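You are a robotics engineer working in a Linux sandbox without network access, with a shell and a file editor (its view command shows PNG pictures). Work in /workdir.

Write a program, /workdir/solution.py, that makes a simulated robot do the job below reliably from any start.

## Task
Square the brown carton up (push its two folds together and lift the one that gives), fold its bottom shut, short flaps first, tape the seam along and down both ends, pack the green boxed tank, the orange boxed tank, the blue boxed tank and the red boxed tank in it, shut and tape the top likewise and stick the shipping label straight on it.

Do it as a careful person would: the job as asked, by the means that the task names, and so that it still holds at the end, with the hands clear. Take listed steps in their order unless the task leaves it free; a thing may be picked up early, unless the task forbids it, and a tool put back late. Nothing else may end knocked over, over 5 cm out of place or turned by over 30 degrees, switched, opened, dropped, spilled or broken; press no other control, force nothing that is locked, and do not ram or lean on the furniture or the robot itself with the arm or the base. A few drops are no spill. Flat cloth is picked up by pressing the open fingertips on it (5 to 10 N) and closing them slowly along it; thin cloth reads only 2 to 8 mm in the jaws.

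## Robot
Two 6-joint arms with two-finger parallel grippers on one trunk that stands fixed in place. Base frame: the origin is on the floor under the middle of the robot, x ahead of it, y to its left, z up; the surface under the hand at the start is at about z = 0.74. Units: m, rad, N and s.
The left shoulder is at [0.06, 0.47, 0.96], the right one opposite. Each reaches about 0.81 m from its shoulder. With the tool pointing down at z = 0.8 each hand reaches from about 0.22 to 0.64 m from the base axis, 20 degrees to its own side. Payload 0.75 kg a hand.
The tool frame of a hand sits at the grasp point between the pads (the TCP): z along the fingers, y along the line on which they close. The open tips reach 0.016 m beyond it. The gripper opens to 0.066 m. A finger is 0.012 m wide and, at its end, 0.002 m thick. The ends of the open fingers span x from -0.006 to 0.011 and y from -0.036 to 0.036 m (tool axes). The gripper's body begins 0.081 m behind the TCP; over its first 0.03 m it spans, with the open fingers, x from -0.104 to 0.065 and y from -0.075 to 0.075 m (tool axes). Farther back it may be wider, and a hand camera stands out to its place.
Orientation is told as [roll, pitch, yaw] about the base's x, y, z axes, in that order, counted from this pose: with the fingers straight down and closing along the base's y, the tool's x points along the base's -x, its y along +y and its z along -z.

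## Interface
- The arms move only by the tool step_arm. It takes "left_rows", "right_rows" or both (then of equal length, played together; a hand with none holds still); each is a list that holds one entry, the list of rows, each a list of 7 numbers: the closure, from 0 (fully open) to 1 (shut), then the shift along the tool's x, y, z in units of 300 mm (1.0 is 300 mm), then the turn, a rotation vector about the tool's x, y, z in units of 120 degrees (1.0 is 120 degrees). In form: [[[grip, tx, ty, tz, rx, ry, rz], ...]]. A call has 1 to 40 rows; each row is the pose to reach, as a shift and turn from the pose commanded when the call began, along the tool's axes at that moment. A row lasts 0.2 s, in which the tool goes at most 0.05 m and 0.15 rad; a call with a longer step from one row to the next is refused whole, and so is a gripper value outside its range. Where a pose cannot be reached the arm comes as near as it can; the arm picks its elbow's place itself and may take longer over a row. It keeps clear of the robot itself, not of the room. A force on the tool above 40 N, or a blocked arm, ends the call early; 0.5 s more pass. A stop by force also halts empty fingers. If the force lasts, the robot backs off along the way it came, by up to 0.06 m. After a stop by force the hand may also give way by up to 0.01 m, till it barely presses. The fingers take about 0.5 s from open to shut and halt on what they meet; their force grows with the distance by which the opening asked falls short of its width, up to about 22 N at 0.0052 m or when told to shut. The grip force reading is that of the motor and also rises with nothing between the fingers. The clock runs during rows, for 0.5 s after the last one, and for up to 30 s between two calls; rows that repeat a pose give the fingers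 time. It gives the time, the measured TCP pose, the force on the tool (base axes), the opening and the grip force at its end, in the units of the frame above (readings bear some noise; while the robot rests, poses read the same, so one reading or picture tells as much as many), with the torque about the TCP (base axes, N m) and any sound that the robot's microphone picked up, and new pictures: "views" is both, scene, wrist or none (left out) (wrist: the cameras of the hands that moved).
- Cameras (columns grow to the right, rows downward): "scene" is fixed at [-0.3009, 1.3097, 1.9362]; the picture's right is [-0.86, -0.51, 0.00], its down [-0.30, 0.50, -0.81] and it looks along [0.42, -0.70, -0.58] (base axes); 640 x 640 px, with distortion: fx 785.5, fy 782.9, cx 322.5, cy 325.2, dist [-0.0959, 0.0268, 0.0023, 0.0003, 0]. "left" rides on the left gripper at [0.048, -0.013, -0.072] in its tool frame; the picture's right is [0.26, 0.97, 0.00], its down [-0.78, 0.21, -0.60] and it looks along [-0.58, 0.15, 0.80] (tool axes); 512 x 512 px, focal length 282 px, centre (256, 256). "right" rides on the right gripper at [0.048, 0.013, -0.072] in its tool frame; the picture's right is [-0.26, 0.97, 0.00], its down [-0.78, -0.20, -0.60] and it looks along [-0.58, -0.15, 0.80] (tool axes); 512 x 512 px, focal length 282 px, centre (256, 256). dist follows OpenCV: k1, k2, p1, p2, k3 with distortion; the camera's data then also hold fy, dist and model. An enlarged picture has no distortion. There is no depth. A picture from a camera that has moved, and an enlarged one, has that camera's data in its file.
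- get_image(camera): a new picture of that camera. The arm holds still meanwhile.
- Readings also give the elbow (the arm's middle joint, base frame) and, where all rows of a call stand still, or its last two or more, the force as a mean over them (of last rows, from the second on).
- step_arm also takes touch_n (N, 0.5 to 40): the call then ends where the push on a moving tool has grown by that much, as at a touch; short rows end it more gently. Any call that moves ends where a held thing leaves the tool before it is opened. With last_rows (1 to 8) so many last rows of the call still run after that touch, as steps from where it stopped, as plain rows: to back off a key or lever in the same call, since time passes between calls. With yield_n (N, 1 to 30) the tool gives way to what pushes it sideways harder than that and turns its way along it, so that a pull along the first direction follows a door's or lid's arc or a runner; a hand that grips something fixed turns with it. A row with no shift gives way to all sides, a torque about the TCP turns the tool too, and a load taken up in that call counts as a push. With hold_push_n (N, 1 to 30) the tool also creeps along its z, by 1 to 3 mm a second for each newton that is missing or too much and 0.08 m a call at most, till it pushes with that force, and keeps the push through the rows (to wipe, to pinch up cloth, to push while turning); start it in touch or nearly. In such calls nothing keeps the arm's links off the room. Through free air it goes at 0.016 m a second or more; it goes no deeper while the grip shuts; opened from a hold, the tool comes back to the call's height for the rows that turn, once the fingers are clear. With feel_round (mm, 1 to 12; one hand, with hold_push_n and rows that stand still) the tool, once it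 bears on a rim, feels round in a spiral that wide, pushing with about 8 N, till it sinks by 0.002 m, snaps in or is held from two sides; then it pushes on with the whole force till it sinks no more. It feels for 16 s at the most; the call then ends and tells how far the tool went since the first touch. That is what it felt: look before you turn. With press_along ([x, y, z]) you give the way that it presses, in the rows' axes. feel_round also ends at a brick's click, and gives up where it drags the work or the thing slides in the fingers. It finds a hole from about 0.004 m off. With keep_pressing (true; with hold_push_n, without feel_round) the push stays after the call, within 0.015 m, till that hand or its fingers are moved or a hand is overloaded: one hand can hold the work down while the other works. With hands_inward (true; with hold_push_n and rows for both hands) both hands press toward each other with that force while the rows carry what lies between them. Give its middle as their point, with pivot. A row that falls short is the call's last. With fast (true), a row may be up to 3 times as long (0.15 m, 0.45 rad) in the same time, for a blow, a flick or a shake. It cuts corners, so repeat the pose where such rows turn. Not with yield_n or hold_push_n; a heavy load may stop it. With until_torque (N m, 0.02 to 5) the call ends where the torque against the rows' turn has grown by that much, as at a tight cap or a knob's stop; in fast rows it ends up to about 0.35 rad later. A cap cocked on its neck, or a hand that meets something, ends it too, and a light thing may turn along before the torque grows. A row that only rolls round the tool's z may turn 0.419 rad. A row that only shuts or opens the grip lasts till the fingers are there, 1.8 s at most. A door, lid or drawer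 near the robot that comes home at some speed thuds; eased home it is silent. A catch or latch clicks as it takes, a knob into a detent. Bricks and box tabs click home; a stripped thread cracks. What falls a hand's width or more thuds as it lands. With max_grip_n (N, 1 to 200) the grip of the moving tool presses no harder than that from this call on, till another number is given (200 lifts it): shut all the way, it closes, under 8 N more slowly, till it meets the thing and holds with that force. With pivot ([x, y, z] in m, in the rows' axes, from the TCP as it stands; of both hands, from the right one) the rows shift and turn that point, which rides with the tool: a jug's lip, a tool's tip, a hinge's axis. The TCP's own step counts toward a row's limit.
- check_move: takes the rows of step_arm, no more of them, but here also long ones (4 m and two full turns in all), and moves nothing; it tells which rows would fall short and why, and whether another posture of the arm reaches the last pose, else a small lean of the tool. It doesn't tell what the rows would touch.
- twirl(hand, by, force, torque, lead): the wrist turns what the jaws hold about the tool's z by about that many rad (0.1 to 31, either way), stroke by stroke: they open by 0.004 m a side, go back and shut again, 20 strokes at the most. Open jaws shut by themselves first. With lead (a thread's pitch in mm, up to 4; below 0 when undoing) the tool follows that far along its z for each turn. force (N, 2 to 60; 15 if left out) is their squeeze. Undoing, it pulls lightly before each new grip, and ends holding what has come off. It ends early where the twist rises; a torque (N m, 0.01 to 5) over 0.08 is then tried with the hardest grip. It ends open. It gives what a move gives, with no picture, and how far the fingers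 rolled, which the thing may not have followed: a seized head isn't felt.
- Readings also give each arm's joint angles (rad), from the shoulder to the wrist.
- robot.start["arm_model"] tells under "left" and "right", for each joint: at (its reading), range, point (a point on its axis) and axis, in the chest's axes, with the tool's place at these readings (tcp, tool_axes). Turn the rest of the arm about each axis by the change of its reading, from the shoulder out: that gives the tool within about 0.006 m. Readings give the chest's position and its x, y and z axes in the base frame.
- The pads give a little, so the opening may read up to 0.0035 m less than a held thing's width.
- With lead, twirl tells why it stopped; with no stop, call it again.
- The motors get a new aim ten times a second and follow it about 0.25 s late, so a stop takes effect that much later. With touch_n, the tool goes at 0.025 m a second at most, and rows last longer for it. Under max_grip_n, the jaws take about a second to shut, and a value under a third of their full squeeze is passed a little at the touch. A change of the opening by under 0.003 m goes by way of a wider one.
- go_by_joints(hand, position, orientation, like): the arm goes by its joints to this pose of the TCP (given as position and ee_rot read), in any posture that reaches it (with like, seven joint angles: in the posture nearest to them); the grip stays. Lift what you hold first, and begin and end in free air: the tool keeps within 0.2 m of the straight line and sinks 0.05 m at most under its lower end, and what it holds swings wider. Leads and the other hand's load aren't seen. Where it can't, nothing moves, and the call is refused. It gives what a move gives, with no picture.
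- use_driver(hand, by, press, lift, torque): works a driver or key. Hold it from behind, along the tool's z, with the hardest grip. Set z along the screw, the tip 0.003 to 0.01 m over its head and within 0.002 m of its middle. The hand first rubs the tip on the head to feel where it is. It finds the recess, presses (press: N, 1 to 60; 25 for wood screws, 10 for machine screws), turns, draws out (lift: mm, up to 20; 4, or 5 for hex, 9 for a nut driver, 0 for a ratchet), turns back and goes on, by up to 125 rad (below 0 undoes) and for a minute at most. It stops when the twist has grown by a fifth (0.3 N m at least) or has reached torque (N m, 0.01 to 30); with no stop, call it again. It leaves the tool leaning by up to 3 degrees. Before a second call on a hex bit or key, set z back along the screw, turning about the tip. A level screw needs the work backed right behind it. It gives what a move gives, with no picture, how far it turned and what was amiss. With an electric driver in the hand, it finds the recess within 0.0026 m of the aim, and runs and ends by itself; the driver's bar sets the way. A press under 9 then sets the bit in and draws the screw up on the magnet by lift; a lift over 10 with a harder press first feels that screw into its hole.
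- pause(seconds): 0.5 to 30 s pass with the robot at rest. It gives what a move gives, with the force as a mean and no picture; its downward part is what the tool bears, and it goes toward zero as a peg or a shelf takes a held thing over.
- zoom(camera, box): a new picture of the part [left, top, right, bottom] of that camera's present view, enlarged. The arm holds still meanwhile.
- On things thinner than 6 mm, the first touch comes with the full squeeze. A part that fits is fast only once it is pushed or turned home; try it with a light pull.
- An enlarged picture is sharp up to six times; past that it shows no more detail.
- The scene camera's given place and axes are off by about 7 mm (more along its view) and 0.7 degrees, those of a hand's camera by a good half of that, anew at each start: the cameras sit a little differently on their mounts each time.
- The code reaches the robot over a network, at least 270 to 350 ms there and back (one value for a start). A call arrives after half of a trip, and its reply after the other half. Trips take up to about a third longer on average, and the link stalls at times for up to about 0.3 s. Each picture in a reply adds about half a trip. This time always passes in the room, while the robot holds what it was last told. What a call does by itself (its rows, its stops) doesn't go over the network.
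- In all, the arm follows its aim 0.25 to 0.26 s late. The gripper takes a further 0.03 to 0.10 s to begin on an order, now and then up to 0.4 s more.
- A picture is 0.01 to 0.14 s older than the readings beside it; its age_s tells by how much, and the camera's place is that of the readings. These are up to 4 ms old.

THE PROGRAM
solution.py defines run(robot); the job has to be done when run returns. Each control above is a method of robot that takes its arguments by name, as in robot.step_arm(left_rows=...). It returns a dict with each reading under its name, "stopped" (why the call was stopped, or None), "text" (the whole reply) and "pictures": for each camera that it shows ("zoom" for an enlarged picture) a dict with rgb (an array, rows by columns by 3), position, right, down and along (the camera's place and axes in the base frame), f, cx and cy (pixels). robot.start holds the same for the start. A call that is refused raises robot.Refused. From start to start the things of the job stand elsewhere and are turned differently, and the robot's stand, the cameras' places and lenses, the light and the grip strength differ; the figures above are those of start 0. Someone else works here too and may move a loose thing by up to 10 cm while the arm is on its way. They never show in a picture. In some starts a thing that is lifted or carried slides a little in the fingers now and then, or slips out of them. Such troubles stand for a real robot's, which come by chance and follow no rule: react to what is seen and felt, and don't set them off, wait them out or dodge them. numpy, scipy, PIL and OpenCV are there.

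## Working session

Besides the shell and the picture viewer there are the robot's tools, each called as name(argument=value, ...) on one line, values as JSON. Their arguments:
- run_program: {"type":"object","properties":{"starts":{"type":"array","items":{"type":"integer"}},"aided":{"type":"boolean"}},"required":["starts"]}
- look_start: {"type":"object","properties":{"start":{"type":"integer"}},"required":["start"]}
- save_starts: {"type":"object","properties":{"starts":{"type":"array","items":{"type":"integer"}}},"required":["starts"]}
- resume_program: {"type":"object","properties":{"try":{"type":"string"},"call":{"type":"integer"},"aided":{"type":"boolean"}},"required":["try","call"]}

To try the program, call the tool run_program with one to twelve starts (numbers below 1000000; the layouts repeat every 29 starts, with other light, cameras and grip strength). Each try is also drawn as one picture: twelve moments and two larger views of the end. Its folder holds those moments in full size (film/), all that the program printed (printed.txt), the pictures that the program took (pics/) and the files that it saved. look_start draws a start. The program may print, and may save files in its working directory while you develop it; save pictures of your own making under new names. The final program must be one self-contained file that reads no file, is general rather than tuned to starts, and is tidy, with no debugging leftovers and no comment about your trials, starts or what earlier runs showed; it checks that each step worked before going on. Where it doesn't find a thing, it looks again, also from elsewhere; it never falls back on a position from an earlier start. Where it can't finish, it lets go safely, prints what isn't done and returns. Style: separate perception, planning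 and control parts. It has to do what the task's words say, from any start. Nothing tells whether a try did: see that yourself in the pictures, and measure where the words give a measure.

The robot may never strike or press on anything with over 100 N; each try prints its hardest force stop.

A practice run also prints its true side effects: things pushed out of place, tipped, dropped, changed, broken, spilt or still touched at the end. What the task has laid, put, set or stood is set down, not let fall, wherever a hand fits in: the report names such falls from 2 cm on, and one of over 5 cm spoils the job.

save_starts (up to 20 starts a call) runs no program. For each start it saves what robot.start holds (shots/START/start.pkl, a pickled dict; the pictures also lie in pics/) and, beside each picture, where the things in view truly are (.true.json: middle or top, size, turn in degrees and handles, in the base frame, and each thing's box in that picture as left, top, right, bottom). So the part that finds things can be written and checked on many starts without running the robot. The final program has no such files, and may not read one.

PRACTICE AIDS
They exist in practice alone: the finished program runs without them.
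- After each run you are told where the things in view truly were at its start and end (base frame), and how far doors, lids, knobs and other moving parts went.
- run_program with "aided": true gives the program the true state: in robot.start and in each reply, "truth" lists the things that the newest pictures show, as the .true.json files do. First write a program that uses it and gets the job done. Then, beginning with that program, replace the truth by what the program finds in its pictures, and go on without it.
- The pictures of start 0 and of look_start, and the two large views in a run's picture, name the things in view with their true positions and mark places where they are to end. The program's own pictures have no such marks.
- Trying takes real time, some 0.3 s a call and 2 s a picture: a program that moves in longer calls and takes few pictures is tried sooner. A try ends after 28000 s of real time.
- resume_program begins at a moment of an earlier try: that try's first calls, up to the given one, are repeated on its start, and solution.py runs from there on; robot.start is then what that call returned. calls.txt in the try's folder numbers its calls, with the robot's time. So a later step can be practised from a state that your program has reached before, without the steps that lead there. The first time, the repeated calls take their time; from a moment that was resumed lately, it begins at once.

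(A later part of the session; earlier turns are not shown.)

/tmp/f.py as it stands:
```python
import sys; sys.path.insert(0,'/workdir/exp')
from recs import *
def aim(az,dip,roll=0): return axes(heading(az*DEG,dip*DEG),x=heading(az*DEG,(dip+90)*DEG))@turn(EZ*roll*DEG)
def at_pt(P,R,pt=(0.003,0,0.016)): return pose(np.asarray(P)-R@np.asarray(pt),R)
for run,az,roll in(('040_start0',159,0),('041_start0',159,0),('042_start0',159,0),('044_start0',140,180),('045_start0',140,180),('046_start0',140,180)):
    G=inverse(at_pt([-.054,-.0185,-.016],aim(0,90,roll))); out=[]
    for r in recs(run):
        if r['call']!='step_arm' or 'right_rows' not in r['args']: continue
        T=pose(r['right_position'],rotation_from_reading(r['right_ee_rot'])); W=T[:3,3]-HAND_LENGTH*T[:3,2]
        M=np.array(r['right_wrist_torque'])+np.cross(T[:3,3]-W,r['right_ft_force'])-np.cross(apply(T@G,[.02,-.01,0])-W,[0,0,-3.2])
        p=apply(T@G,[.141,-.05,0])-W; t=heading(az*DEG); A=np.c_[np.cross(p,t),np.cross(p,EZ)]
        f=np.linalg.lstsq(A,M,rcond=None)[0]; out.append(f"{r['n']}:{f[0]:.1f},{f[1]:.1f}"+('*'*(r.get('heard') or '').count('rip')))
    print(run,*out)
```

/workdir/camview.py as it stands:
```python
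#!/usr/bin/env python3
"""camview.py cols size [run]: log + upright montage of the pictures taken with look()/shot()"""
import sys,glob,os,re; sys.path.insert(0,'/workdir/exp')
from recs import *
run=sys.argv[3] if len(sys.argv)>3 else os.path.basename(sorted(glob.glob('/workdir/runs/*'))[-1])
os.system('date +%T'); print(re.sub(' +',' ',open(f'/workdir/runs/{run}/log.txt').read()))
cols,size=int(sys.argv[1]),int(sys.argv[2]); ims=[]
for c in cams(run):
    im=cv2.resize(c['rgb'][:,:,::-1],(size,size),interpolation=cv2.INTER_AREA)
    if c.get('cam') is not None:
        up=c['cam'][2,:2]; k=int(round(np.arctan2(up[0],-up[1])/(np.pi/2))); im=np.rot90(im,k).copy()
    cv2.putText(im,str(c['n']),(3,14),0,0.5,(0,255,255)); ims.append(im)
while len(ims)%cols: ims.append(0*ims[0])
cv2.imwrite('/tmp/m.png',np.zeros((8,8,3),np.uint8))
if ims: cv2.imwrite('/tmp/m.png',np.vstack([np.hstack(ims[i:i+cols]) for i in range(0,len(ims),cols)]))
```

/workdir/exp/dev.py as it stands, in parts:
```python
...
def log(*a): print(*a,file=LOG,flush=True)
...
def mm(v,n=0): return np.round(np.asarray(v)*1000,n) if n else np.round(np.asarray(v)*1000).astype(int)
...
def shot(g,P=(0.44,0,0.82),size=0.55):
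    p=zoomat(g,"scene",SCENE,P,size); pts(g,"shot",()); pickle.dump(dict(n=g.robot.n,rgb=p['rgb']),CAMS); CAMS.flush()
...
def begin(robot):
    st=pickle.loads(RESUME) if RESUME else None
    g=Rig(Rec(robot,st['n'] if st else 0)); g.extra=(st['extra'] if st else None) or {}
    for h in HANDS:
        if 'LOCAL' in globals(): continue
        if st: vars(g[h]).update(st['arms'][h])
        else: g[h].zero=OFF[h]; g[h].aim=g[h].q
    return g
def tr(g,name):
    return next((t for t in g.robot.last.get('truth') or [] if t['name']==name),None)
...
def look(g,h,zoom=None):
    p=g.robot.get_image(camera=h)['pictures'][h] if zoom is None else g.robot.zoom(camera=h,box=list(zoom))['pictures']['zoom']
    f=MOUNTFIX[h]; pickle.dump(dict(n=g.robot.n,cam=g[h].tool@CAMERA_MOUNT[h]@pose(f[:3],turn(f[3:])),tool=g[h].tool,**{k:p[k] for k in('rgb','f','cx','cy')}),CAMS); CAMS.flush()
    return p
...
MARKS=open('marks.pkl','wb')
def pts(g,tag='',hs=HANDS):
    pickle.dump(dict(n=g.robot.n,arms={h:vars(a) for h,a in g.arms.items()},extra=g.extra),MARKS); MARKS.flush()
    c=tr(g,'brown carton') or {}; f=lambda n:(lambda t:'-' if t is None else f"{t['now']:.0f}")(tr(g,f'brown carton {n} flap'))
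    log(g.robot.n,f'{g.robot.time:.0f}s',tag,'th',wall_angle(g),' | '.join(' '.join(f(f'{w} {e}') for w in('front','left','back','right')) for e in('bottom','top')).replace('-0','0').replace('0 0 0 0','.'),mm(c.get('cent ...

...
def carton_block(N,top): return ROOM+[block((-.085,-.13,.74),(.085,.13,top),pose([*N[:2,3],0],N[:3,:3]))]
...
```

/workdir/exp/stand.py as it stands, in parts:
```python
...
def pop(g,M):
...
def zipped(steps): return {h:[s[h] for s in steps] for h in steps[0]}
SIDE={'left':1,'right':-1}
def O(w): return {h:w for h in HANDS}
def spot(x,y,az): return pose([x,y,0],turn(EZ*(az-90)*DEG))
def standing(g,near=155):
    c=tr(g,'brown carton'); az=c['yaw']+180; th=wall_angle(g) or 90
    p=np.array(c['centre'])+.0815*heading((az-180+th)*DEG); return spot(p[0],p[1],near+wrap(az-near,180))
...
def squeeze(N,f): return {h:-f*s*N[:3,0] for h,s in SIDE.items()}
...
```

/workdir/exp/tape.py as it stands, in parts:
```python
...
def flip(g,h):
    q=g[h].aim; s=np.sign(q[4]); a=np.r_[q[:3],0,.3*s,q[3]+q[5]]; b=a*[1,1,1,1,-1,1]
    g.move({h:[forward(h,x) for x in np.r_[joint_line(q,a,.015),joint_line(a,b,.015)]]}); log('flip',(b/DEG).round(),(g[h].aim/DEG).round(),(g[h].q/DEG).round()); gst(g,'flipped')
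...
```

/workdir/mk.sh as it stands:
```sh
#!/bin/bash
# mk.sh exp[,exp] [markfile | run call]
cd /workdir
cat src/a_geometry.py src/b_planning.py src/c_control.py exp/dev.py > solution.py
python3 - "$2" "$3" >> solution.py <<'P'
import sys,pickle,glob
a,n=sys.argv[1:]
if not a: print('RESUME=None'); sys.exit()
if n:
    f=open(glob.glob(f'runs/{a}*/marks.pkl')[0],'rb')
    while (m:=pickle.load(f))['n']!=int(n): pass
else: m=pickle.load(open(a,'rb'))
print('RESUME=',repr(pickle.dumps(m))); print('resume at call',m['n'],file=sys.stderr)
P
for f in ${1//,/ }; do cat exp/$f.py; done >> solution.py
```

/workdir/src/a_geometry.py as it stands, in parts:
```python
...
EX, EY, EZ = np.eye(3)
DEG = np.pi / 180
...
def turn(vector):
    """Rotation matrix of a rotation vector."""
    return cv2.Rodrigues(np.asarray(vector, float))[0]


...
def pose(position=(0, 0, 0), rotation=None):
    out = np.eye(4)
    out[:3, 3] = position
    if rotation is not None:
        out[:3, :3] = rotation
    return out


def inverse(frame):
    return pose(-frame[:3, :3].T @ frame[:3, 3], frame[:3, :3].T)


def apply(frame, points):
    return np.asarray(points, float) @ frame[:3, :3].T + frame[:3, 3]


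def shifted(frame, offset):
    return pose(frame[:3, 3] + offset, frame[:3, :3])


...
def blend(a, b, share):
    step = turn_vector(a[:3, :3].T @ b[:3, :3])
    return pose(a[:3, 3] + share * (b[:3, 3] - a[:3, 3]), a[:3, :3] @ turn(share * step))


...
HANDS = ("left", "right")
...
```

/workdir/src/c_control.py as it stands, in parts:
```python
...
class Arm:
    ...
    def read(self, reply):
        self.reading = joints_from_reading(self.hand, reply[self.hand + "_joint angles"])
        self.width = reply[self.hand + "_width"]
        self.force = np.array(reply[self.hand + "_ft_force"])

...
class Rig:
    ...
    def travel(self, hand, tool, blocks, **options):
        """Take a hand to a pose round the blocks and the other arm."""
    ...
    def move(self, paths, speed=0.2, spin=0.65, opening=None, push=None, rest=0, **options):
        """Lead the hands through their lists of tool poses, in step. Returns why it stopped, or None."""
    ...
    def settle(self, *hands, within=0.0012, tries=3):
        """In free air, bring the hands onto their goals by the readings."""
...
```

```bash
cd /workdir && cat > exp/lab2.py <<'E'
def lab(g,tag):
    t=tr(g,'shipping label') or {}; I=inverse(g.extra['N'])
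    pickle.dump(dict(n=g.robot.n,arms={h:vars(a) for h,a in g.arms.items()},extra=g.extra),MARKS); MARKS.flush()
    log(g.robot.n,tag,'label',mm(apply(I,t.get('centre',[0,0,0]))),t.get('yaw'),t.get('tilt'),'tips',*[mm(apply(I@g[h].tool,[.003,0,.016])) for h in HANDS],g['right'].width,g.robot.last.get('heard') or '')
def pinch(F,P,pitch): return F@pose(P,turn(EY*pitch*DEG))@at_pt([0,0,0],aim(-35,0,-90))
def sides(N,y,z,out,dip,roll,a=0): return {h:N@at_pt([s*(.083+out+.005*np.sin(dip*DEG)),y,z],turn(-EX*a*DEG)@aim(90+90*s,dip,roll)) for h,s in SIDE.items()}
def turn_over(g,N):
    g.move({},opening=O(.066)); z=.859; y=.05; T=spot(.40,-.05,165)
    for h,P in sides(N,y,z,.02,45,180).items(): g.travel(h,P,carton_block(N,.93))
    g.move(sides(N,y,z,0,45,180),speed=.04,push=squeeze(N,3)); g.move(sides(N,y,z,0,45,180),push=squeeze(N,8),rest=2); pts(g,'squeezed')
    for k in(.5,1): M=blend(N,T,k); g.move(zipped([sides(blend(N,T,k-j),y,z+.11*(k-j),0,45-35*(k-j),180) for j in(.4,.3,.2,.1,0)]),speed=.06,spin=.4,push=squeeze(M,8)); pts(g,'lift')
    shot(g,(.4,-.05,.92),.6)
    for b in(90,180): g.move(zipped([sides(T,y*(1-a/90),z+.11,0,10*np.cos(a*DEG),180,a) for a in np.linspace(b-80,b,9)]),speed=.06,spin=.5); pts(g,b); shot(g,(.4,-.05,.92),.6)
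    g.move(zipped([sides(T,-y,.969-k*.165,0,10+35*min(1,1.3*k),0) for k in np.linspace(.1,1,10)]),speed=.06,spin=.4); pts(g,'down')
    g.move(sides(T,-y,.805,.02,45,0),speed=.05,push=squeeze(T,0)); pts(g,'free'); shot(g,(.4,-.05,.85),.5)
def run(robot):
  g=begin(robot); h='right'
  try:
    N=g.extra['N']=shifted(standing(g),.925*EZ); B=carton_block(N,.93); path=g.extra.pop('lift')
    g.travel(h,path[-1],B[:6]+B[7:]); g.move({h:path[::-1]},speed=.08); g[h].load=(0,np.zeros(3)); g[h].cargo=np.zeros((0,4))
    g.move({},opening={h:.045}); g.move({h:shifted(path[0],.25*EZ)}); flip(g,h) if g[h].aim[4]<0 else 0
    F=pose([.555,-.45,.815]); g.move({},opening={h:.016})
    S=lambda: (shot(g,apply(N,[-.04,0,0.02]),.22),lab(g,''))
    g.travel(h,pinch(F,[-.075,0,0],25),B); g.move({h:pinch(F,[-.045,0,0],25)},speed=.03); g.settle(h)
    g.move({},opening={h:0}); g.move({h:[pinch(F,[-.05,0,.02],25),pinch(F,[-.06,0,.06],25),pinch(F,[-.07,0,.2],25)]},speed=.05); lab(g,'up')
    L=N@pose([-.0415,0,0],turn(EZ*90*DEG))
    g.travel(h,pinch(L,[-.03,0,.09],15),B); g.settle(h); S()
    g.move({h:pinch(L,[-.032,0,.05],15)},speed=.03); S()
    g.move({h:pinch(L,[-.042,0,.025],20)},speed=.03); S()
    g.move({h:pinch(L,[-.045,0,.007],28)},speed=.03); S()
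    tap=lambda y,z: N@at_pt([-.0415,y,z],aim(-90,60,0),[.008,0,.016])
    def press(y):
        g.move({'left':[tap(y,.012),tap(y,0)]},speed=.04); g.move({'left':tap(y,0)},push={'left':-8*EZ},rest=3); lab(g,'pressed'); g.move({'left':tap(y,.015)},push={'left':0*EZ})
    g.move({},opening={'left':.04}); g.travel('left',tap(.04,.03),B); look(g,'left'); press(.045); press(.02); look(g,'left')
    g.move({},opening={h:.006}); lab(g,'open'); look(g,'left')
    g.move({h:pinch(L,[-.075,0,.009],28)},speed=.02); lab(g,'off'); look(g,'left')
    g.move({h:pinch(L,[-.12,0,.06],28)}); lab(g,'away'); press(-.005); press(-.028); press(-.048); g.move({'left':tap(.05,.08)},opening={'left':.066}); look(g,'left'); lab(g,'done')
    turn_over(g,standing(g))
  except Exception: log(traceback.format_exc(limit=-2))
E
./mk.sh stand,tape,lab2 048 129 && grep -n "taped\|def __init__\|gun" sim/replica.py | head -20; ./loc.py 0 'at=(.466,.02,142,90,89)' 'flaps=[90,90,90,90,0,0,0,0]' taped=4 q=30
```

```text
41:    def __init__(s,n=0,seed=0,noise=1.0,**over):
50:        things+=free('gun',[*L['gun'][0][:2],.7691],L['gun'][1],box('gun.handle',(-.1535,-.0295,-.015),(-.031,-.0075,.015),'mass=".06" rgba=".7 .1 .1 1"')+box('gun.plate',(-.041,-.04,-.029),(.08,.021,-.027),'mass=".05" rgba=".8 .8 .8 1"')+box('gun.plate2',(.08,-.055,-.029),(.14,-.03,-.027),'mass=".02" rgba=".8 .8 .8 1"')+'<geom name="gun.roll" type="cylinder" pos=".031 .009 0" size=".0535 .025" mass=".19" rgba=".7 .45 .15 1"/><geom name="gun.roller" type="cylinder" pos=".141 -.05 0" size=".012 .026" mass=".02" rgba=".1 .1 .1 1" priority="2" friction=".15"/>'+box('gun.blade',(.128,-.03,-.025),(.131,-.025,.025),'mass=".003"'))
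71:            if i<P.get('taped',0): m.joint(n).stiffness=30
109:        G=s.body('gun'); out.append(one('red tape gun','gun',G,handles=[apply(G,[-.0935,-.018,0]).tolist()]))
163:                if ga==gb=='carton' or ('table' in(a,b) and not {ga,gb}&set(HANDS)) or ('finger' in b and ga in('carton','gun')): continue
164:                if ga in('carton','gun') and gb not in HANDS: a=ga
 STOP 132 the force on the tool passed its limit
Traceback (most recent call last):
 File "/workdir/solution.py", line 432, in move
 return self.play(rows, options)
 ~~~~~~~~~^^^^^^^^^^^^^^^
 File "/workdir/solution.py", line 468, in play
 raise Trouble(stopped)
Trouble: the force on the tool passed its limit

CONTACTS right~LIMIT3@9.6-9.6
MOVED
sim 10s wall 1sresume at call 129
```

```bash
cd /workdir && sed -i "s/    g.travel(h,path\[-1\],B\[:6\]+B\[7:\]);/    g.move({h:shifted(g[h].goal,.1*EZ)}); flip(g,h); g.travel(h,path[-1],B[:6]+B[7:]);/" exp/lab2.py && grep -n "lift" runs/04[4-7]*/solution.py | grep -v "def near\|far=" | cut -c1-260 | head -5; ./mk.sh stand,tape,lab2 048 129 && ./loc.py 0 'at=(.466,.02,142,90,89)' 'flaps=[90,90,90,90,0,0,0,0]' taped=4 q=22; sed -n 60,75p sim/replica.py
```

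```text
runs/044_start0/solution.py:595:RESUME= b'\x80\x04\x95\x0b\x13\x00\x00\x00\x00\x00\x00}\x94(\x8c\x01n\x94KJ\x8c\x04arms\x94}\x94(\x8c\x04left\x94}\x94(\x8c\x04hand\x94\x8c\x04left\x94\x8c\x04zero\x94\x8c\x16numpy._core.multiarray\x94\x8c\x0c_reconstruct\x94\x9
runs/044_start0/solution.py:718:    g[h].load=(0.33,apply(G,[0.02,-0.01,0])); g[h].cargo=np.c_[apply(G,GUNBALLS[:,:3]),GUNBALLS[:,3]]; g.extra['lift']=[T]+path
runs/045_start0/solution.py:595:RESUME= b'\x80\x04\x95-\x13\x00\x00\x00\x00\x00\x00}\x94(\x8c\x01n\x94K[\x8c\x04arms\x94}\x94(\x8c\x04left\x94}\x94(\x8c\x04hand\x94\x8c\x04left\x94\x8c\x04zero\x94\x8c\x16numpy._core.multiarray\x94\x8c\x0c_reconstruct\x94\x93\x
runs/045_start0/solution.py:718:    g[h].load=(0.33,apply(G,[0.02,-0.01,0])); g[h].cargo=np.c_[apply(G,GUNBALLS[:,:3]),GUNBALLS[:,3]]; g.extra['lift']=[T]+path
runs/046_start0/solution.py:596:RESUME= b'\x80\x04\x95-\x13\x00\x00\x00\x00\x00\x00}\x94(\x8c\x01n\x94KP\x8c\x04arms\x94}\x94(\x8c\x04left\x94}\x94(\x8c\x04hand\x94\x8c\x04left\x94\x8c\x04zero\x94\x8c\x16numpy._core.multiarray\x94\x8c\x0c_reconstruct\x94\x93\x
flip [ 98. 4. 94. 0. 17. -27.] [ 98. 4. 94. -0. 17. -27.] [ 98. 4. 94. -0. 17. -27.]
131 5s flipped th 89.0 90 90 90 90 | . [516 84 870] 142 90 l[ 605 566 1001] F[0 0 0]
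 roller [-190 407 19] F [0. 0. 0.] 0.066 c[342 113 585] h[398 45 569]
 STOP 134 the force on the tool passed its limit
Traceback (most recent call last):
 File "/workdir/solution.py", line 432, in move
 return self.play(rows, options)
 ~~~~~~~~~^^^^^^^^^^^^^^^
 File "/workdir/solution.py", line 468, in play
 raise Trouble(stopped)
Trouble: the force on the tool passed its limit

CONTACTS
MOVED
sim 16s wall 1s
<worldbody>{st}{things}{carton(T,P)}{''.join(arm(h,s.play[h]) for h in HANDS)}</worldbody>
<contact>{''.join(f'<exclude body1="{a}" body2="{b}"/>' for a,b in(('front','right'),('front','back'),('left','right')))}{''.join(f'<exclude body1="{h}f0" body2="{h}f1"/>' for h in HANDS)}</contact>
<equality><joint joint1="w1" joint2="w0" solref=".002 1" solimp=".999 .9999 .001"/><joint joint1="w2" joint2="w0" solref=".002 1" solimp=".999 .9999 .001"/>{''.join(f'<joint joint1="{h}f0" joint2="{h}f1" solref=".003 1" solimp=".99 .999 .001"/>' for h in HANDS)}</equality>
<actuator>{''.join(''.join(f'<position joint="{h}{j}" kp="{K[j]}"/>' for j in range(6))+''.join(f'<position joint="{h}f{k}" kp="8460" forcerange="-22 22"/>' for k in(0,1)) for h in HANDS)}</actuator></mujoco>'''
        m=s.m=mujoco.MjModel.from_xml_string(xml); d=s.d=mujoco.MjData(m)
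        s.adr={h:m.joint(h+'0').qposadr[0] for h in HANDS}; s.dof={h:m.joint(h+'0').dofadr[0] for h in HANDS}
        s.flaps=[f'{w} {e}' for e in('bottom','top') for w in('front','left','back','right')]
        s.creases=np.array([m.joint(n).qposadr[0] for n in['w0']+s.flaps]); m.qpos_spring[s.creases]=0; m.qpos_spring[s.creases[0]]=th0+((.085*np.cos(th0)-.05)/P['kwall'] if 'at' in P and P['at'][3]==0 else 0)
        for n in('w0','w1','w2'): d.joint(n).qpos=th0
        for i,(n,a) in enumerate(zip(s.flaps,P.get('flaps',[]))):
            d.joint(n).qpos=a*DEG; m.qpos_spring[s.creases[i+1]]=a*DEG
            if i<P.get('taped',0): m.joint(n).stiffness=30
        s.qc={}; s.cmd={}; s.grip={h:0 for h in HANDS}
        for h in HANDS:
            s.qc[h]=P['q0'][h] if 'q0' in P else joints_from_reading(h,L['q'][h]); s.cmd[h]=forward(h,s.qc[h]); d.qpos[s.adr[h]:s.adr[h]+8]=[*(s.qc[h]+s.err[h]),.033,.033]
        s.queue=[]; s.touched={}; s.frames=[]; s.hulls={}; s.hook=None; s.wait(0.5); d.time=0; s.frames=[]; s.first={t['id']:t for t in s.truth()}; s.start=s.reply()resume at call 129
```

```bash
cd /workdir && sed -i "s/path=g.extra.pop('lift')/path=g.extra.pop('lift')\n    if 'LOCAL' in globals(): g[h].opening=.045; g[h].load=(0,0*EZ)/" exp/lab2.py; ./mk.sh stand,tape,lab2 048 129 && ./loc.py 0 'at=(.416,-.044,142,90,89)' 'flaps=[90,90,90,90,0,0,0,0]' taped=4 q=14
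```

```text
flip [ 98. 4. 94. 0. 17. -27.] [ 98. 4. 94. -0. 17. -27.] [ 98. 4. 94. -0. 17. -27.]
131 5s flipped th 89.0 90 90 90 90 | . [466 20 870] 142 90 l[ 605 566 1001] F[0 0 0]
 roller [-109 407 19] F [0. 0. 0.] 0.045 c[342 113 585] h[398 45 569]
 STOP 134 the force on the tool passed its limit
Traceback (most recent call last):
 File "/workdir/solution.py", line 432, in move
 return self.play(rows, options)
 ~~~~~~~~~^^^^^^^^^^^^^^^
 File "/workdir/solution.py", line 468, in play
 raise Trouble(stopped)
Trouble: the force on the tool passed its limit

CONTACTS
MOVED
sim 16s wall 2sresume at call 129
```

```bash
cd /workdir && ./loc.py 0 'at=(.416,-.044,142,90,89)' 'flaps=[90,90,90,90,0,0,0,0]' taped=4 q=1 t=5:16:8 v=200,35,1.0; sed -n 712,722p runs/044_start0/solution.py | cut -c1-330
```

```text
CONTACTS
MOVED
sim 16s wall 2s
    T=G0@GRIP; g.move({},opening={h:.05}); g.travel(h,shifted(T,.05*EZ),blocks); g.move({h:T},speed=.06); g.settle(h); g.move({},opening={h:0})
    G=inverse(GRIP); R1=gun_rot(180,80); path=[shifted(T,[0,.03,.002])]; grip=path[0][:3,3]
    for s in np.linspace(0,1,11)[1:]:
        R=blend(G0,pose((0,0,0),R1),s)[:3,:3]; F=pose(grip-R@GRIP[:3,3]+[0.08*s,0.01*min(1,2*s),0],R)
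        F[2,3]+=0.74-apply(F,GUNPTS)[:,2].min()+max(0,s-0.65)*0.1
        path.append(F@GRIP)
    g[h].load=(0.33,apply(G,[0.02,-0.01,0])); g[h].cargo=np.c_[apply(G,GUNBALLS[:,:3]),GUNBALLS[:,3]]; g.extra['lift']=[T]+path
    g.move({h:path},spin=0.5); gst(g,'up')
def gun_at(N,y,z,psi,x=0): R=gun_rot(90,psi); return N@pose(np.array([x,y,z])-R@ROLLER,R)@GRIP
def hold(N,x,y,z,dip=60,az=-90): return N@at_pt([x,y,z],aim(az,dip),[.008,0,.016])
```

View /tmp/m.png

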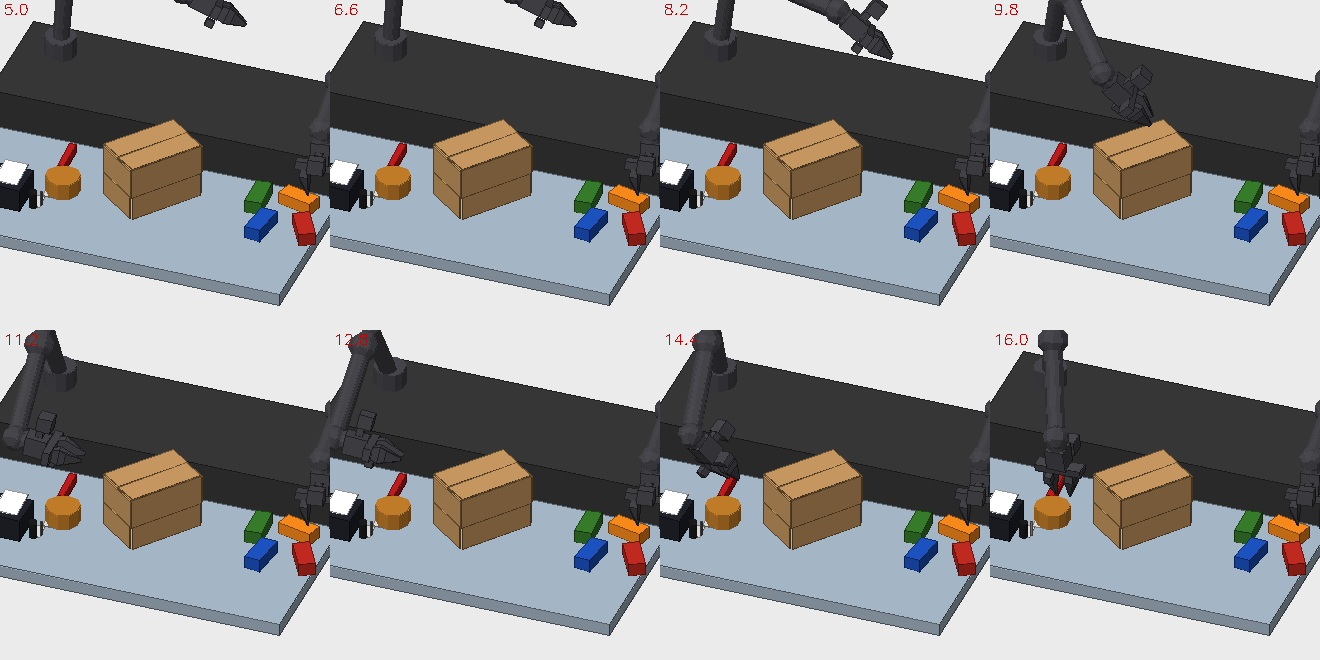

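```bash
cd /workdir && sed -i "s/g.move({h:path\[::-1\]},speed=.08)/g.move({h:path[::-1][:2 if 'LOCAL' in globals() else 99]},speed=.08)/" exp/lab2.py; ./mk.sh stand,tape,lab2 048 129 && ./loc.py 0 'at=(.416,-.044,142,90,89)' 'flaps=[90,90,90,90,0,0,0,0]' taped=4 q=12
```

```text
179 done label [ -73 50 -100] 69 90 tips [-44 47 83] [ -41 -119 70] 0.006 
184 97s squeezed th 90.0 90 90 90 90 | 2 0 0 0 [509 100 870] 147 90 l[469 136 860] F[5 8 0] r[369 -9 869] F[-6 -9 2]
185 100s lift th 88.6 90 90 90 90 | 2 0 0 0 [469 68 905] 156 91 l[424 95 913] F[4 9 0] r[348 -61 923] F[-3 -7 -1]
186 102s lift th 87.8 90 90 90 90 | 2 0 0 0 [413 37 929] 168 94 l[377 48 971] F[ 3 10 0] r[ 329 -116 976] F[-2 -8 -2]
187 102s shot th 87.8 90 90 90 90 | 2 0 0 0 [413 37 929] 168 94
188 106s 90 th 89.1 90 90 90 90 | 2 1 2 0 [499 11 907] 165 90 l[426 34 967] F[2 9 0] r[ 380 -129 979] F[-3 -9 0]
189 106s shot th 89.1 90 90 90 90 | 2 1 2 0 [499 11 907] 165 90
190 110s 180 th 90.0 90 90 90 90 | 2 1 3 0 [559 -9 919] 163 88 l[474 20 966] F[ 2 8 -1] r[ 431 -143 981] F[-2 -8 0]
191 110s shot th 90.0 90 90 90 90 | 2 1 3 0 [559 -9 919] 163 88
192 114s down th 92.2 90 90 90 90 | 3 1 3 0 [564 -5 870] 167 90 l[479 23 810] F[2 8 3] r[ 434 -145 818] F[ -3 -10 4]
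193 116s free th 92.2 90 90 90 90 | 3 1 3 0 [561 -6 870] 167 90 l[478 41 805] F[0 0 0] r[ 422 -161 813] F[0 0 0]
194 116s shot th 92.2 90 90 90 90 | 3 1 3 0 [561 -6 870] 167 90
CONTACTS label~right.finger0@26.9-44.6 label~right.finger1@26.9-93.9 feeder~gun.handle@36.4-38.4 carton~feeder@39.0-109.3 carton~leaflet@40.0-98.1 feeder~right.finger0@93.3-93.7 right~WHIRL@97.5-98.2
MOVED carton 98 gun 31 label 397
sim 116s wall 12sresume at call 129
```

```bash
cd /workdir && python3 - <<'E'
s=open('exp/lab2.py').read()
a=s.index('def sides'); b=s.index('def run')
s=s[:a]+'''def sides(N,y,z,out,dips,roll,a=0): return {h:N@at_pt([s*(.083+out+.005*np.sin(dip*DEG)),y,z],turn(-EX*a*DEG)@aim(90+90*s,dip,roll)) for (h,s),dip in zip(SIDE.items(),dips)}
def turn_over(g,N):
    g.move({},opening=O(.066)); z=.859; y=.05; T=spot(.40,-.05,168); D=np.array([42,62])
    for h,P in sides(N,y,z,.02,D,180).items(): g.travel(h,P,carton_block(N,.93))
    g.move(sides(N,y,z,0,D,180),speed=.04,push=squeeze(N,3)); g.move(sides(N,y,z,0,D,180),push=squeeze(N,8),rest=2); pts(g,'squeezed')
    g.move(zipped([sides(blend(N,T,k),y,z+.03*k,0,D,180) for k in(.25,.5,.75,1)]),speed=.06,spin=.3,push=squeeze(blend(N,T,.5),8)); pts(g,'lift')
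    g.move(zipped([sides(T,y,z+.03+.08*k,0,D*(1-.8*k),180) for k in(.25,.5,.75,1)]),speed=.06,spin=.3,push=squeeze(T,8)); pts(g,'lift')
    shot(g,(.4,-.05,.92),.6)
    for b in(90,180): g.move(zipped([sides(T,y*(1-a/90),z+.11,0,.2*D*np.cos(a*DEG),180,a) for a in np.linspace(b-80,b,9)]),speed=.06,spin=.5); pts(g,b); shot(g,(.4,-.05,.92),.6)
    g.move(zipped([sides(T,-y,.969-k*.165,0,(.2+.8*min(1,1.3*k))*np.array([42,50]),0) for k in np.linspace(.1,1,10)]),speed=.06,spin=.3); pts(g,'down')
    g.move(sides(T,-y,.805,.02,(42,50),0),speed=.05,push=squeeze(T,0)); pts(g,'free'); shot(g,(.4,-.05,.85),.5)
'''+s[b:].replace("    F=pose([.555,-.45,.815]);","    F=pose([.555-.03*('LOCAL' in globals()),-.45,.815]);")
open('exp/lab2.py','w').write(s)
E
./mk.sh stand,tape,lab2 048 129 && ./loc.py 0 'at=(.416,-.044,142,90,89)' 'flaps=[90,90,90,90,0,0,0,0]' taped=4 q=12
```

```text
176 done label [-234 -361 -110] -90 0 tips [-44 47 83] [ -42 -123 59] 0.006 
182 104s squeezed th 89.2 90 90 90 90 | . [467 18 870] 142 90 l[429 57 859] F[6 8 0] r[321 -82 860] F[-6 -8 2]
183 106s lift th 92.2 90 90 90 90 | . [436 43 885] 170 86 l[385 59 884] F[ 4 13 -1] r[ 336 -136 883] F[ -4 -13 0]
184 110s lift th 92.2 90 90 90 90 | . [432 41 942] -174 97 l[381 49 965] F[ 3 9 -1] r[ 335 -125 963] F[-3 -9 0]
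185 110s shot th 92.2 90 90 90 90 | . [432 41 942] -174 97
186 115s 90 th 87.8 90 90 90 90 | 2 2 20 0 [448 29 902] 165 90 l[418 32 969] F[2 8 0] r[ 384 -132 970] F[-2 -8 -1]
187 115s shot th 87.8 90 90 90 90 | 2 2 20 0 [448 29 902] 165 90
188 119s 180 th 87.8 90 90 90 90 | 2 2 20 0 [535 11 998] 168 77 l[468 24 968] F[2 9 0] r[ 432 -142 966] F[-2 -9 -1]
189 119s shot th 87.8 90 90 90 90 | 2 2 20 0 [535 11 998] 168 77
190 123s down th 87.8 90 90 90 90 | 5 2 20 0 [531 0 870] 168 89 l[464 21 807] F[1 8 2] r[ 430 -146 804] F[-2 -9 0]
191 124s free th 87.8 90 90 90 90 | 5 2 20 0 [530 -2 870] 167 91 l[472 44 805] F[0 0 0] r[ 427 -166 804] F[0 0 0]
192 125s shot th 87.8 90 90 90 90 | 5 2 20 0 [530 -2 870] 167 91
CONTACTS right~LIMIT5@103.8-110.5 right~WHIRL@110.7-110.7
MOVED carton 68
sim 125s wall 11sresume at call 129
```

```bash
cd /workdir && python3 - <<'E'
s=open('exp/lab2.py').read()
s=s.replace("turn(-EX*a*DEG)@aim(90+90*s,dip,roll)","turn(EX*a*DEG)@aim(90+90*s,dip,180-roll)").replace("D=np.array([42,62])","D=np.array([42,58])")
open('exp/lab2.py','w').write(s)
E
./mk.sh stand,tape,lab2 048 129 && ./loc.py 0 'at=(.416,-.044,142,90,89)' 'flaps=[90,90,90,90,0,0,0,0]' taped=4 q=12
```

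```text
176 done label [-234 -361 -110] -90 0 tips [-44 47 83] [ -42 -123 59] 0.006 
181 98s squeezed th 89.4 90 90 90 90 | . [467 18 870] 142 90 l[430 57 860] F[6 8 0] r[321 -82 861] F[-6 -8 2]
182 100s lift th 92.2 90 90 90 90 | . [417 27 898] 168 91 l[367 45 888] F[2 8 0] r[ 336 -128 887] F[-2 -8 -1]
183 104s lift th 89.7 90 90 90 90 | . [420 28 978] 168 90 l[369 43 968] F[2 9 0] r[ 333 -123 967] F[-2 -9 -1]
184 104s shot th 89.7 90 90 90 90 | . [420 28 978] 168 90
185 108s 90 th 89.3 90 90 90 90 | . [397 34 919] -12 90 l[419 33 967] F[ 2 8 -1] r[ 382 -131 970] F[-2 -8 0]
186 108s shot th 89.3 90 90 90 90 | . [397 34 919] -12 90
187 112s 180 th 89.7 90 90 90 90 | . [418 30 990] -12 91 l[469 24 968] F[ 2 10 0] r[ 432 -142 968] F[ -2 -10 -1]
188 112s shot th 89.7 90 90 90 90 | . [418 30 990] -12 91
189 116s down th 90.3 90 90 90 90 | . [416 30 822] -12 90 l[469 26 805] F[ 1 10 1] r[ 431 -145 806] F[ -3 -10 3]
190 117s free th 90.4 90 90 90 90 | . [411 30 793] -12 90 l[472 44 805] F[0 0 0] r[ 426 -165 804] F[0 0 0]
191 117s shot th 90.4 90 90 90 90 | . [411 30 793] -12 90
CONTACTS
MOVED carton 95
sim 117s wall 11sresume at call 129
```

```bash
cd /workdir && ./loc.py 0 'at=(.416,-.044,142,90,89)' 'flaps=[90,90,90,90,0,0,0,0]' taped=4 q=1 t=104:117:8 v=190,15,0.8 n=300; grep -n "def truth" -A12 sim/replica.py | cut -c1-260
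```

```text
191 117s shot th 90.4 90 90 90 90 | . [411 30 793] -12 90
CONTACTS
MOVED carton 95
sim 117s wall 11s
102:    def truth(s):
103-        def one(name,id,T,**k): return dict(name=name,id=id,centre=T[:3,3].round(3).tolist(),yaw=round(np.arctan2(T[1,0],T[0,0])/DEG),tilt=round(np.arccos(np.clip(T[2,2],-1,1))/DEG),pose=T,**k)
104-        F=s.body('front'); th=round(s.d.joint('w0').qpos[0]/DEG,1)
105-        out=[one('brown carton','carton',F@pose([.125,-.0015,0],np.c_[-EX,EZ,EY]))]
106-        for w,L in(('left',.16),('back',.25),('right',.16)): out.append(dict(name=f'brown carton {w} wall',id=w,now=round(180-th,1) if w=='back' else th,centre=apply(s.body(w),[L/2,-.0015,0]).tolist(),axis=(-F[:3,2]).tolist()))
107-        for n in s.flaps:
108-            L=.25 if n[0] in'fb' else .16; B=s.body(n); out.append(dict(name=f'brown carton {n} flap',id=n,now=round(s.d.joint(n).qpos[0]/DEG,1),pivot=apply(B,[L/2,0,0]).tolist()))
109-        G=s.body('gun'); out.append(one('red tape gun','gun',G,handles=[apply(G,[-.0935,-.018,0]).tolist()]))
110-        out+=[one('boxed tank',k,s.body('tank '+k)) for k in s.L['tanks']]; out.append(one('shipping label','label',s.body('feeder')@pose([-.026,0,.0375],turn(-EZ*np.pi/2))))
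111-        return out
112-    def reply(s,stopped=None):
113-        r=dict(stopped=stopped,text='',time=round(s.d.time,1),truth=s.truth())
114-        for h in HANDS:
```

View /tmp/m.png

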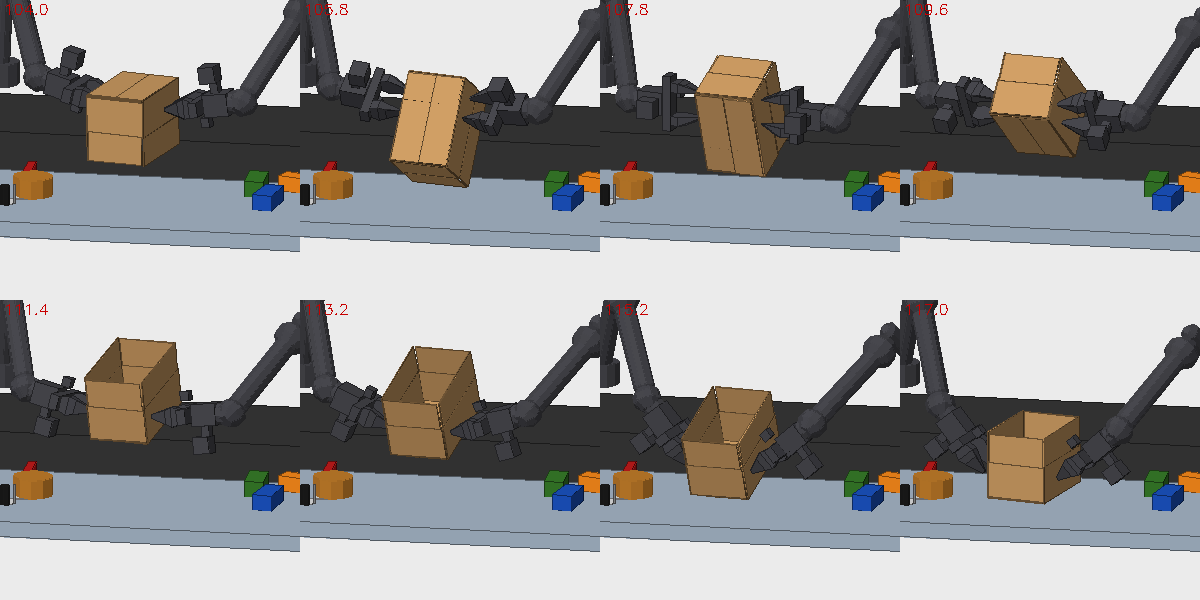

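```bash
cd /workdir && sed -i "s/g.move({},opening=O(.066)); z=.859/g.move({},opening={'left':.066,'right':.012}); z=.859/" exp/lab2.py; ./mk.sh stand,tape,lab2 048 129 && ./loc.py 0 'at=(.416,-.044,142,90,89)' 'flaps=[90,90,90,90,0,0,0,0]' taped=4 q=11
```

```text
181 98s squeezed th 89.3 90 90 90 90 | . [467 18 870] 142 90 l[429 57 860] F[5 8 0] r[321 -82 861] F[-6 -8 2]
182 100s lift th 92.2 90 90 90 90 | . [417 27 897] 168 90 l[366 46 887] F[2 8 0] r[ 337 -128 887] F[-2 -8 -1]
183 104s lift th 89.5 90 90 90 90 | . [420 28 979] 168 90 l[369 43 967] F[2 8 0] r[ 334 -123 967] F[-2 -8 -1]
184 104s shot th 89.5 90 90 90 90 | . [420 28 979] 168 90
185 108s 90 th 89.5 90 90 90 90 | . [427 28 915] -16 90 l[419 33 968] F[ 2 7 -1] r[ 381 -131 969] F[-2 -7 0]
186 108s shot th 89.5 90 90 90 90 | . [427 28 915] -16 90
187 112s 180 th 89.7 90 90 90 90 | . [416 31 958] -12 91 l[470 24 968] F[2 9 0] r[ 434 -143 968] F[-2 -9 -1]
188 112s shot th 89.7 90 90 90 90 | . [416 31 958] -12 91
189 116s down th 89.7 90 90 90 90 | . [414 31 793] -12 90 l[468 27 805] F[ 1 10 1] r[ 430 -145 807] F[ -3 -11 4]
190 117s free th 89.7 90 90 90 90 | . [414 30 793] -12 90 l[472 44 805] F[0 0 0] r[ 426 -165 804] F[0 0 0]
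191 118s shot th 89.7 90 90 90 90 | . [414 30 793] -12 90
CONTACTS
MOVED carton 93
sim 118s wall 11sresume at call 129
```

resume_program(try="048_start0", call=129, aided=true)

```text
start 0: the program ran to its end; ended at 416 s after 66 calls; force stops 0; side effects: none; picture: runs/051_start0/film.png
truly, at the start (base frame, m): brown carton middle [0.44, 0.07, 0.742], turned -90.0 degrees; boxed tank middle [0.35, 0.275, 0.761], turned 3.0 degrees; brown carton inside top [0.395, 0.07, 0.823], turned -90.0 degrees; boxed tank middle [0.32, 0.394, 0.761], turned 75.0 degrees; boxed tank middle [0.482, 0.33, 0.761], turned 173.0 degrees; boxed tank middle [0.459, 0.461, 0.761], turned 29.0 degrees; shipping label middle [0.555, -0.45, 0.815], turned -90.0 degrees; brown carton back bottom flap middle [0.349, -0.09, 0.751], turned to 0.0 degrees (shut 90.0, open 0.0); brown carton front bottom flap middle [0.349, 0.07, 0.742], turned to 0.0 degrees (shut 90.0, open 0.0); brown carton left bottom flap middle [0.353, 0.115, 0.748], turned to 0.0 degrees (shut 90.0, open 0.0); brown carton back wall middle [0.44, -0.09, 0.751], turned to 178.0 degrees (shut 90.0, open 0.0); brown carton left wall middle [0.44, 0.115, 0.748], turned to 2.0 degrees (shut 90.0, open 0.0); brown carton back top flap middle [0.531, -0.09, 0.751], turned to 0.0 degrees (shut 90.0, open 0.0); brown carton front top flap middle [0.531, 0.07, 0.742], turned to 0.0 degrees (shut 90.0, open 0.0); brown carton left top flap middle [0.527, 0.115, 0.748], turned to 0.0 degrees (shut 90.0, open 0.0); spray mask middle [0.375, 0.62, 0.754], turned -89.0 degrees
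truly, at the end (base frame, m): brown carton middle [0.415, 0.03, 0.793], turned -14.0 degrees; boxed tank middle [0.35, 0.275, 0.761], turned 3.0 degrees; boxed tank middle [0.32, 0.394, 0.761], turned 75.0 degrees; boxed tank middle [0.482, 0.33, 0.761], turned 173.0 degrees; boxed tank middle [0.459, 0.461, 0.761], turned 29.0 degrees; shipping label middle [0.395, -0.094, 0.741], turned 72.0 degrees; brown carton back wall middle [0.383, -0.13, 0.794], turned to 92.4 degrees (shut 90.0, open 0.0); brown carton back top flap middle [0.384, -0.129, 0.885], turned to 0.9 degrees (shut 90.0, open 0.0); brown carton front top flap middle [0.414, 0.026, 0.884], turned to 7.1 degrees (shut 90.0, open 0.0); brown carton front bottom flap middle [0.405, -0.01, 0.742], turned to 89.9 degrees (shut 90.0, open 0.0); brown carton back bottom flap middle [0.393, -0.091, 0.743], turned to 89.6 degrees (shut 90.0, open 0.0); brown carton right bottom flap middle [0.483, -0.072, 0.746], turned to 89.7 degrees (shut 90.0, open 0.0); brown carton right wall middle [0.523, -0.079, 0.793], turned to 87.6 degrees (shut 90.0, open 0.0); red tape gun middle [0.461, -0.313, 0.769], turned 2.0 degrees; brown carton right top flap middle [0.523, -0.078, 0.881], turned to -0.0 degrees (shut 90.0, open 0.0); brown carton left bottom flap middle [0.316, -0.029, 0.747], turned to 89.7 degrees (shut 90.0, open 0.0)
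truly, parts that move: brown carton back bottom flap turns from 90 (shut) to 0 (open) degrees: 0 at the start, 0 to 90.2 on the way, 89.6 at the end; brown carton front bottom flap turns from 90 (shut) to 0 (open) degrees: 0 at the start, 0 to 90.2 on the way, 89.9 at the end; brown carton left bottom flap turns from 90 (shut) to 0 (open) degrees: 0 at the start, 0 to 89.8 on the way, 89.7 at the end; brown carton back wall turns from 90 (shut) to 0 (open) degrees: 178 at the start, 92.4 to 178 on the way, 92.4 at the end; brown carton left wall turns from 90 (shut) to 0 (open) degrees: 2 at the start, 2 to 87.6 on the way, 87.6 at the end; brown carton back top flap turns from 90 (shut) to 0 (open) degrees: 0 at the start, 0 to 0.9 on the way, 0.9 at the end; brown carton front top flap turns from 90 (shut) to 0 (open) degrees: 0 at the start, 0 to 9 on the way, 7.1 at the end; brown carton left top flap turns from 90 (shut) to 0 (open) degrees: 0 at the start, 0 to 0 on the way, 0 at the end
```

```bash
cd /workdir && ./camview.py 4 330 | grep -v "shot th" | cut -c1-170
```

```text
02:52:32
flip [ 98. 4. 93. 0. 17. -27.] [ 98. 4. 93. 0. 17. -27.] [ 98. 4. 93. -1. 16. -27.]
131 292s flipped th 87.6 - - - - | - - - - [466 20 871] 142.0 90 l[ 604 568 1002] F[ 3 1 -1]
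 roller [-108 411 23] F [ 1. 2. -5.] 0.0222 c[ 1 -1 23] h[ 7 4 -12]
143 up label [-253 -336 63] -90.0 38 tips [598 225 84] [-279 -307 89] 0.0002 
148 label [-43 8 68] 53.0 30 tips [598 225 84] [-43 -30 89] 0.0002 
150 label [-41 6 29] 52.0 30 tips [598 225 84] [-42 -31 51] 0.0002 
152 label [-41 1 14] 53.0 17 tips [598 225 85] [-42 -42 25] 0.0002 
154 label [-42 -2 8] 53.0 0 tips [598 225 85] [-43 -44 10] 0.0002 
159 pressed label [-42 -2 8] 53.0 0 tips [-38 40 2] [-43 -44 10] 0.0002 
162 pressed label [-42 -2 8] 53.0 0 tips [-41 16 2] [-43 -44 10] 0.0002 
165 open label [-42 -1 6] 52.0 0 tips [-42 17 14] [-43 -44 10] 0.0062 
167 off label [-46 -32 6] 58.0 0 tips [-42 16 16] [-42 -74 8] 0.0062 
169 away label [-51 -92 31] 72.0 70 tips [-42 16 17] [ -42 -120 56] 0.0066 
171 pressed label [-52 -87 33] 70.0 37 tips [-42 -8 1] [ -42 -120 59] 0.0061 
174 pressed label [-51 -85 32] 68.0 36 tips [-40 -30 2] [ -42 -121 60] 0.0061 
177 pressed label [-57 -80 28] 65.0 39 tips [-42 -50 3] [ -42 -121 60] 0.0061 
180 done label [-52 -92 -1] 65.0 0 tips [-43 48 81] [ -41 -121 61] 0.0061 
185 394s squeezed th 87.6 90 90 90 90 | 7 - - 0 [526 -37 878] 150.0 92 l[487 -6 897] F[-12 21 9] r[ 394 -159 857] F[ -9 -12 0]
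186 397s lift th 87.6 90 90 90 90 | 7 - - 0 [419 28 875] 167.0 91 l[368 48 885] F[ 8 5 -3] r[ 338 -129 888] F[ -4 -11 -3]
187 401s lift th 87.6 90 90 90 90 | 7 - - 0 [420 28 958] 167.0 93 l[368 44 966] F[ 4 11 1] r[ 333 -125 964] F[ -1 -10 2]
189 406s 90 th 87.6 90 - 90 90 | 7 - - 0 [410 31 916] 61.0 90 l[417 34 967] F[-3 13 0] r[ 384 -135 966] F[ 0 -10 1]
191 410s 180 th 87.6 90 - 90 90 | 7 - 1 0 [420 30 979] -12.0 89 l[470 24 970] F[-5 16 0] r[ 432 -144 965] F[ -8 -14 1]
193 414s down th 87.6 90 - 90 90 | 7 - 1 0 [415 31 811] -13.0 93 l[466 28 804] F[-4 15 2] r[ 426 -148 802] F[-1 -8 1]
194 416s free th 87.6 90 - 90 90 | 7 - 1 0 [415 30 793] -14.0 89 l[470 45 802] F[ 7 -4 -4] r[ 425 -165 804] F[ 4 2 -3]
```

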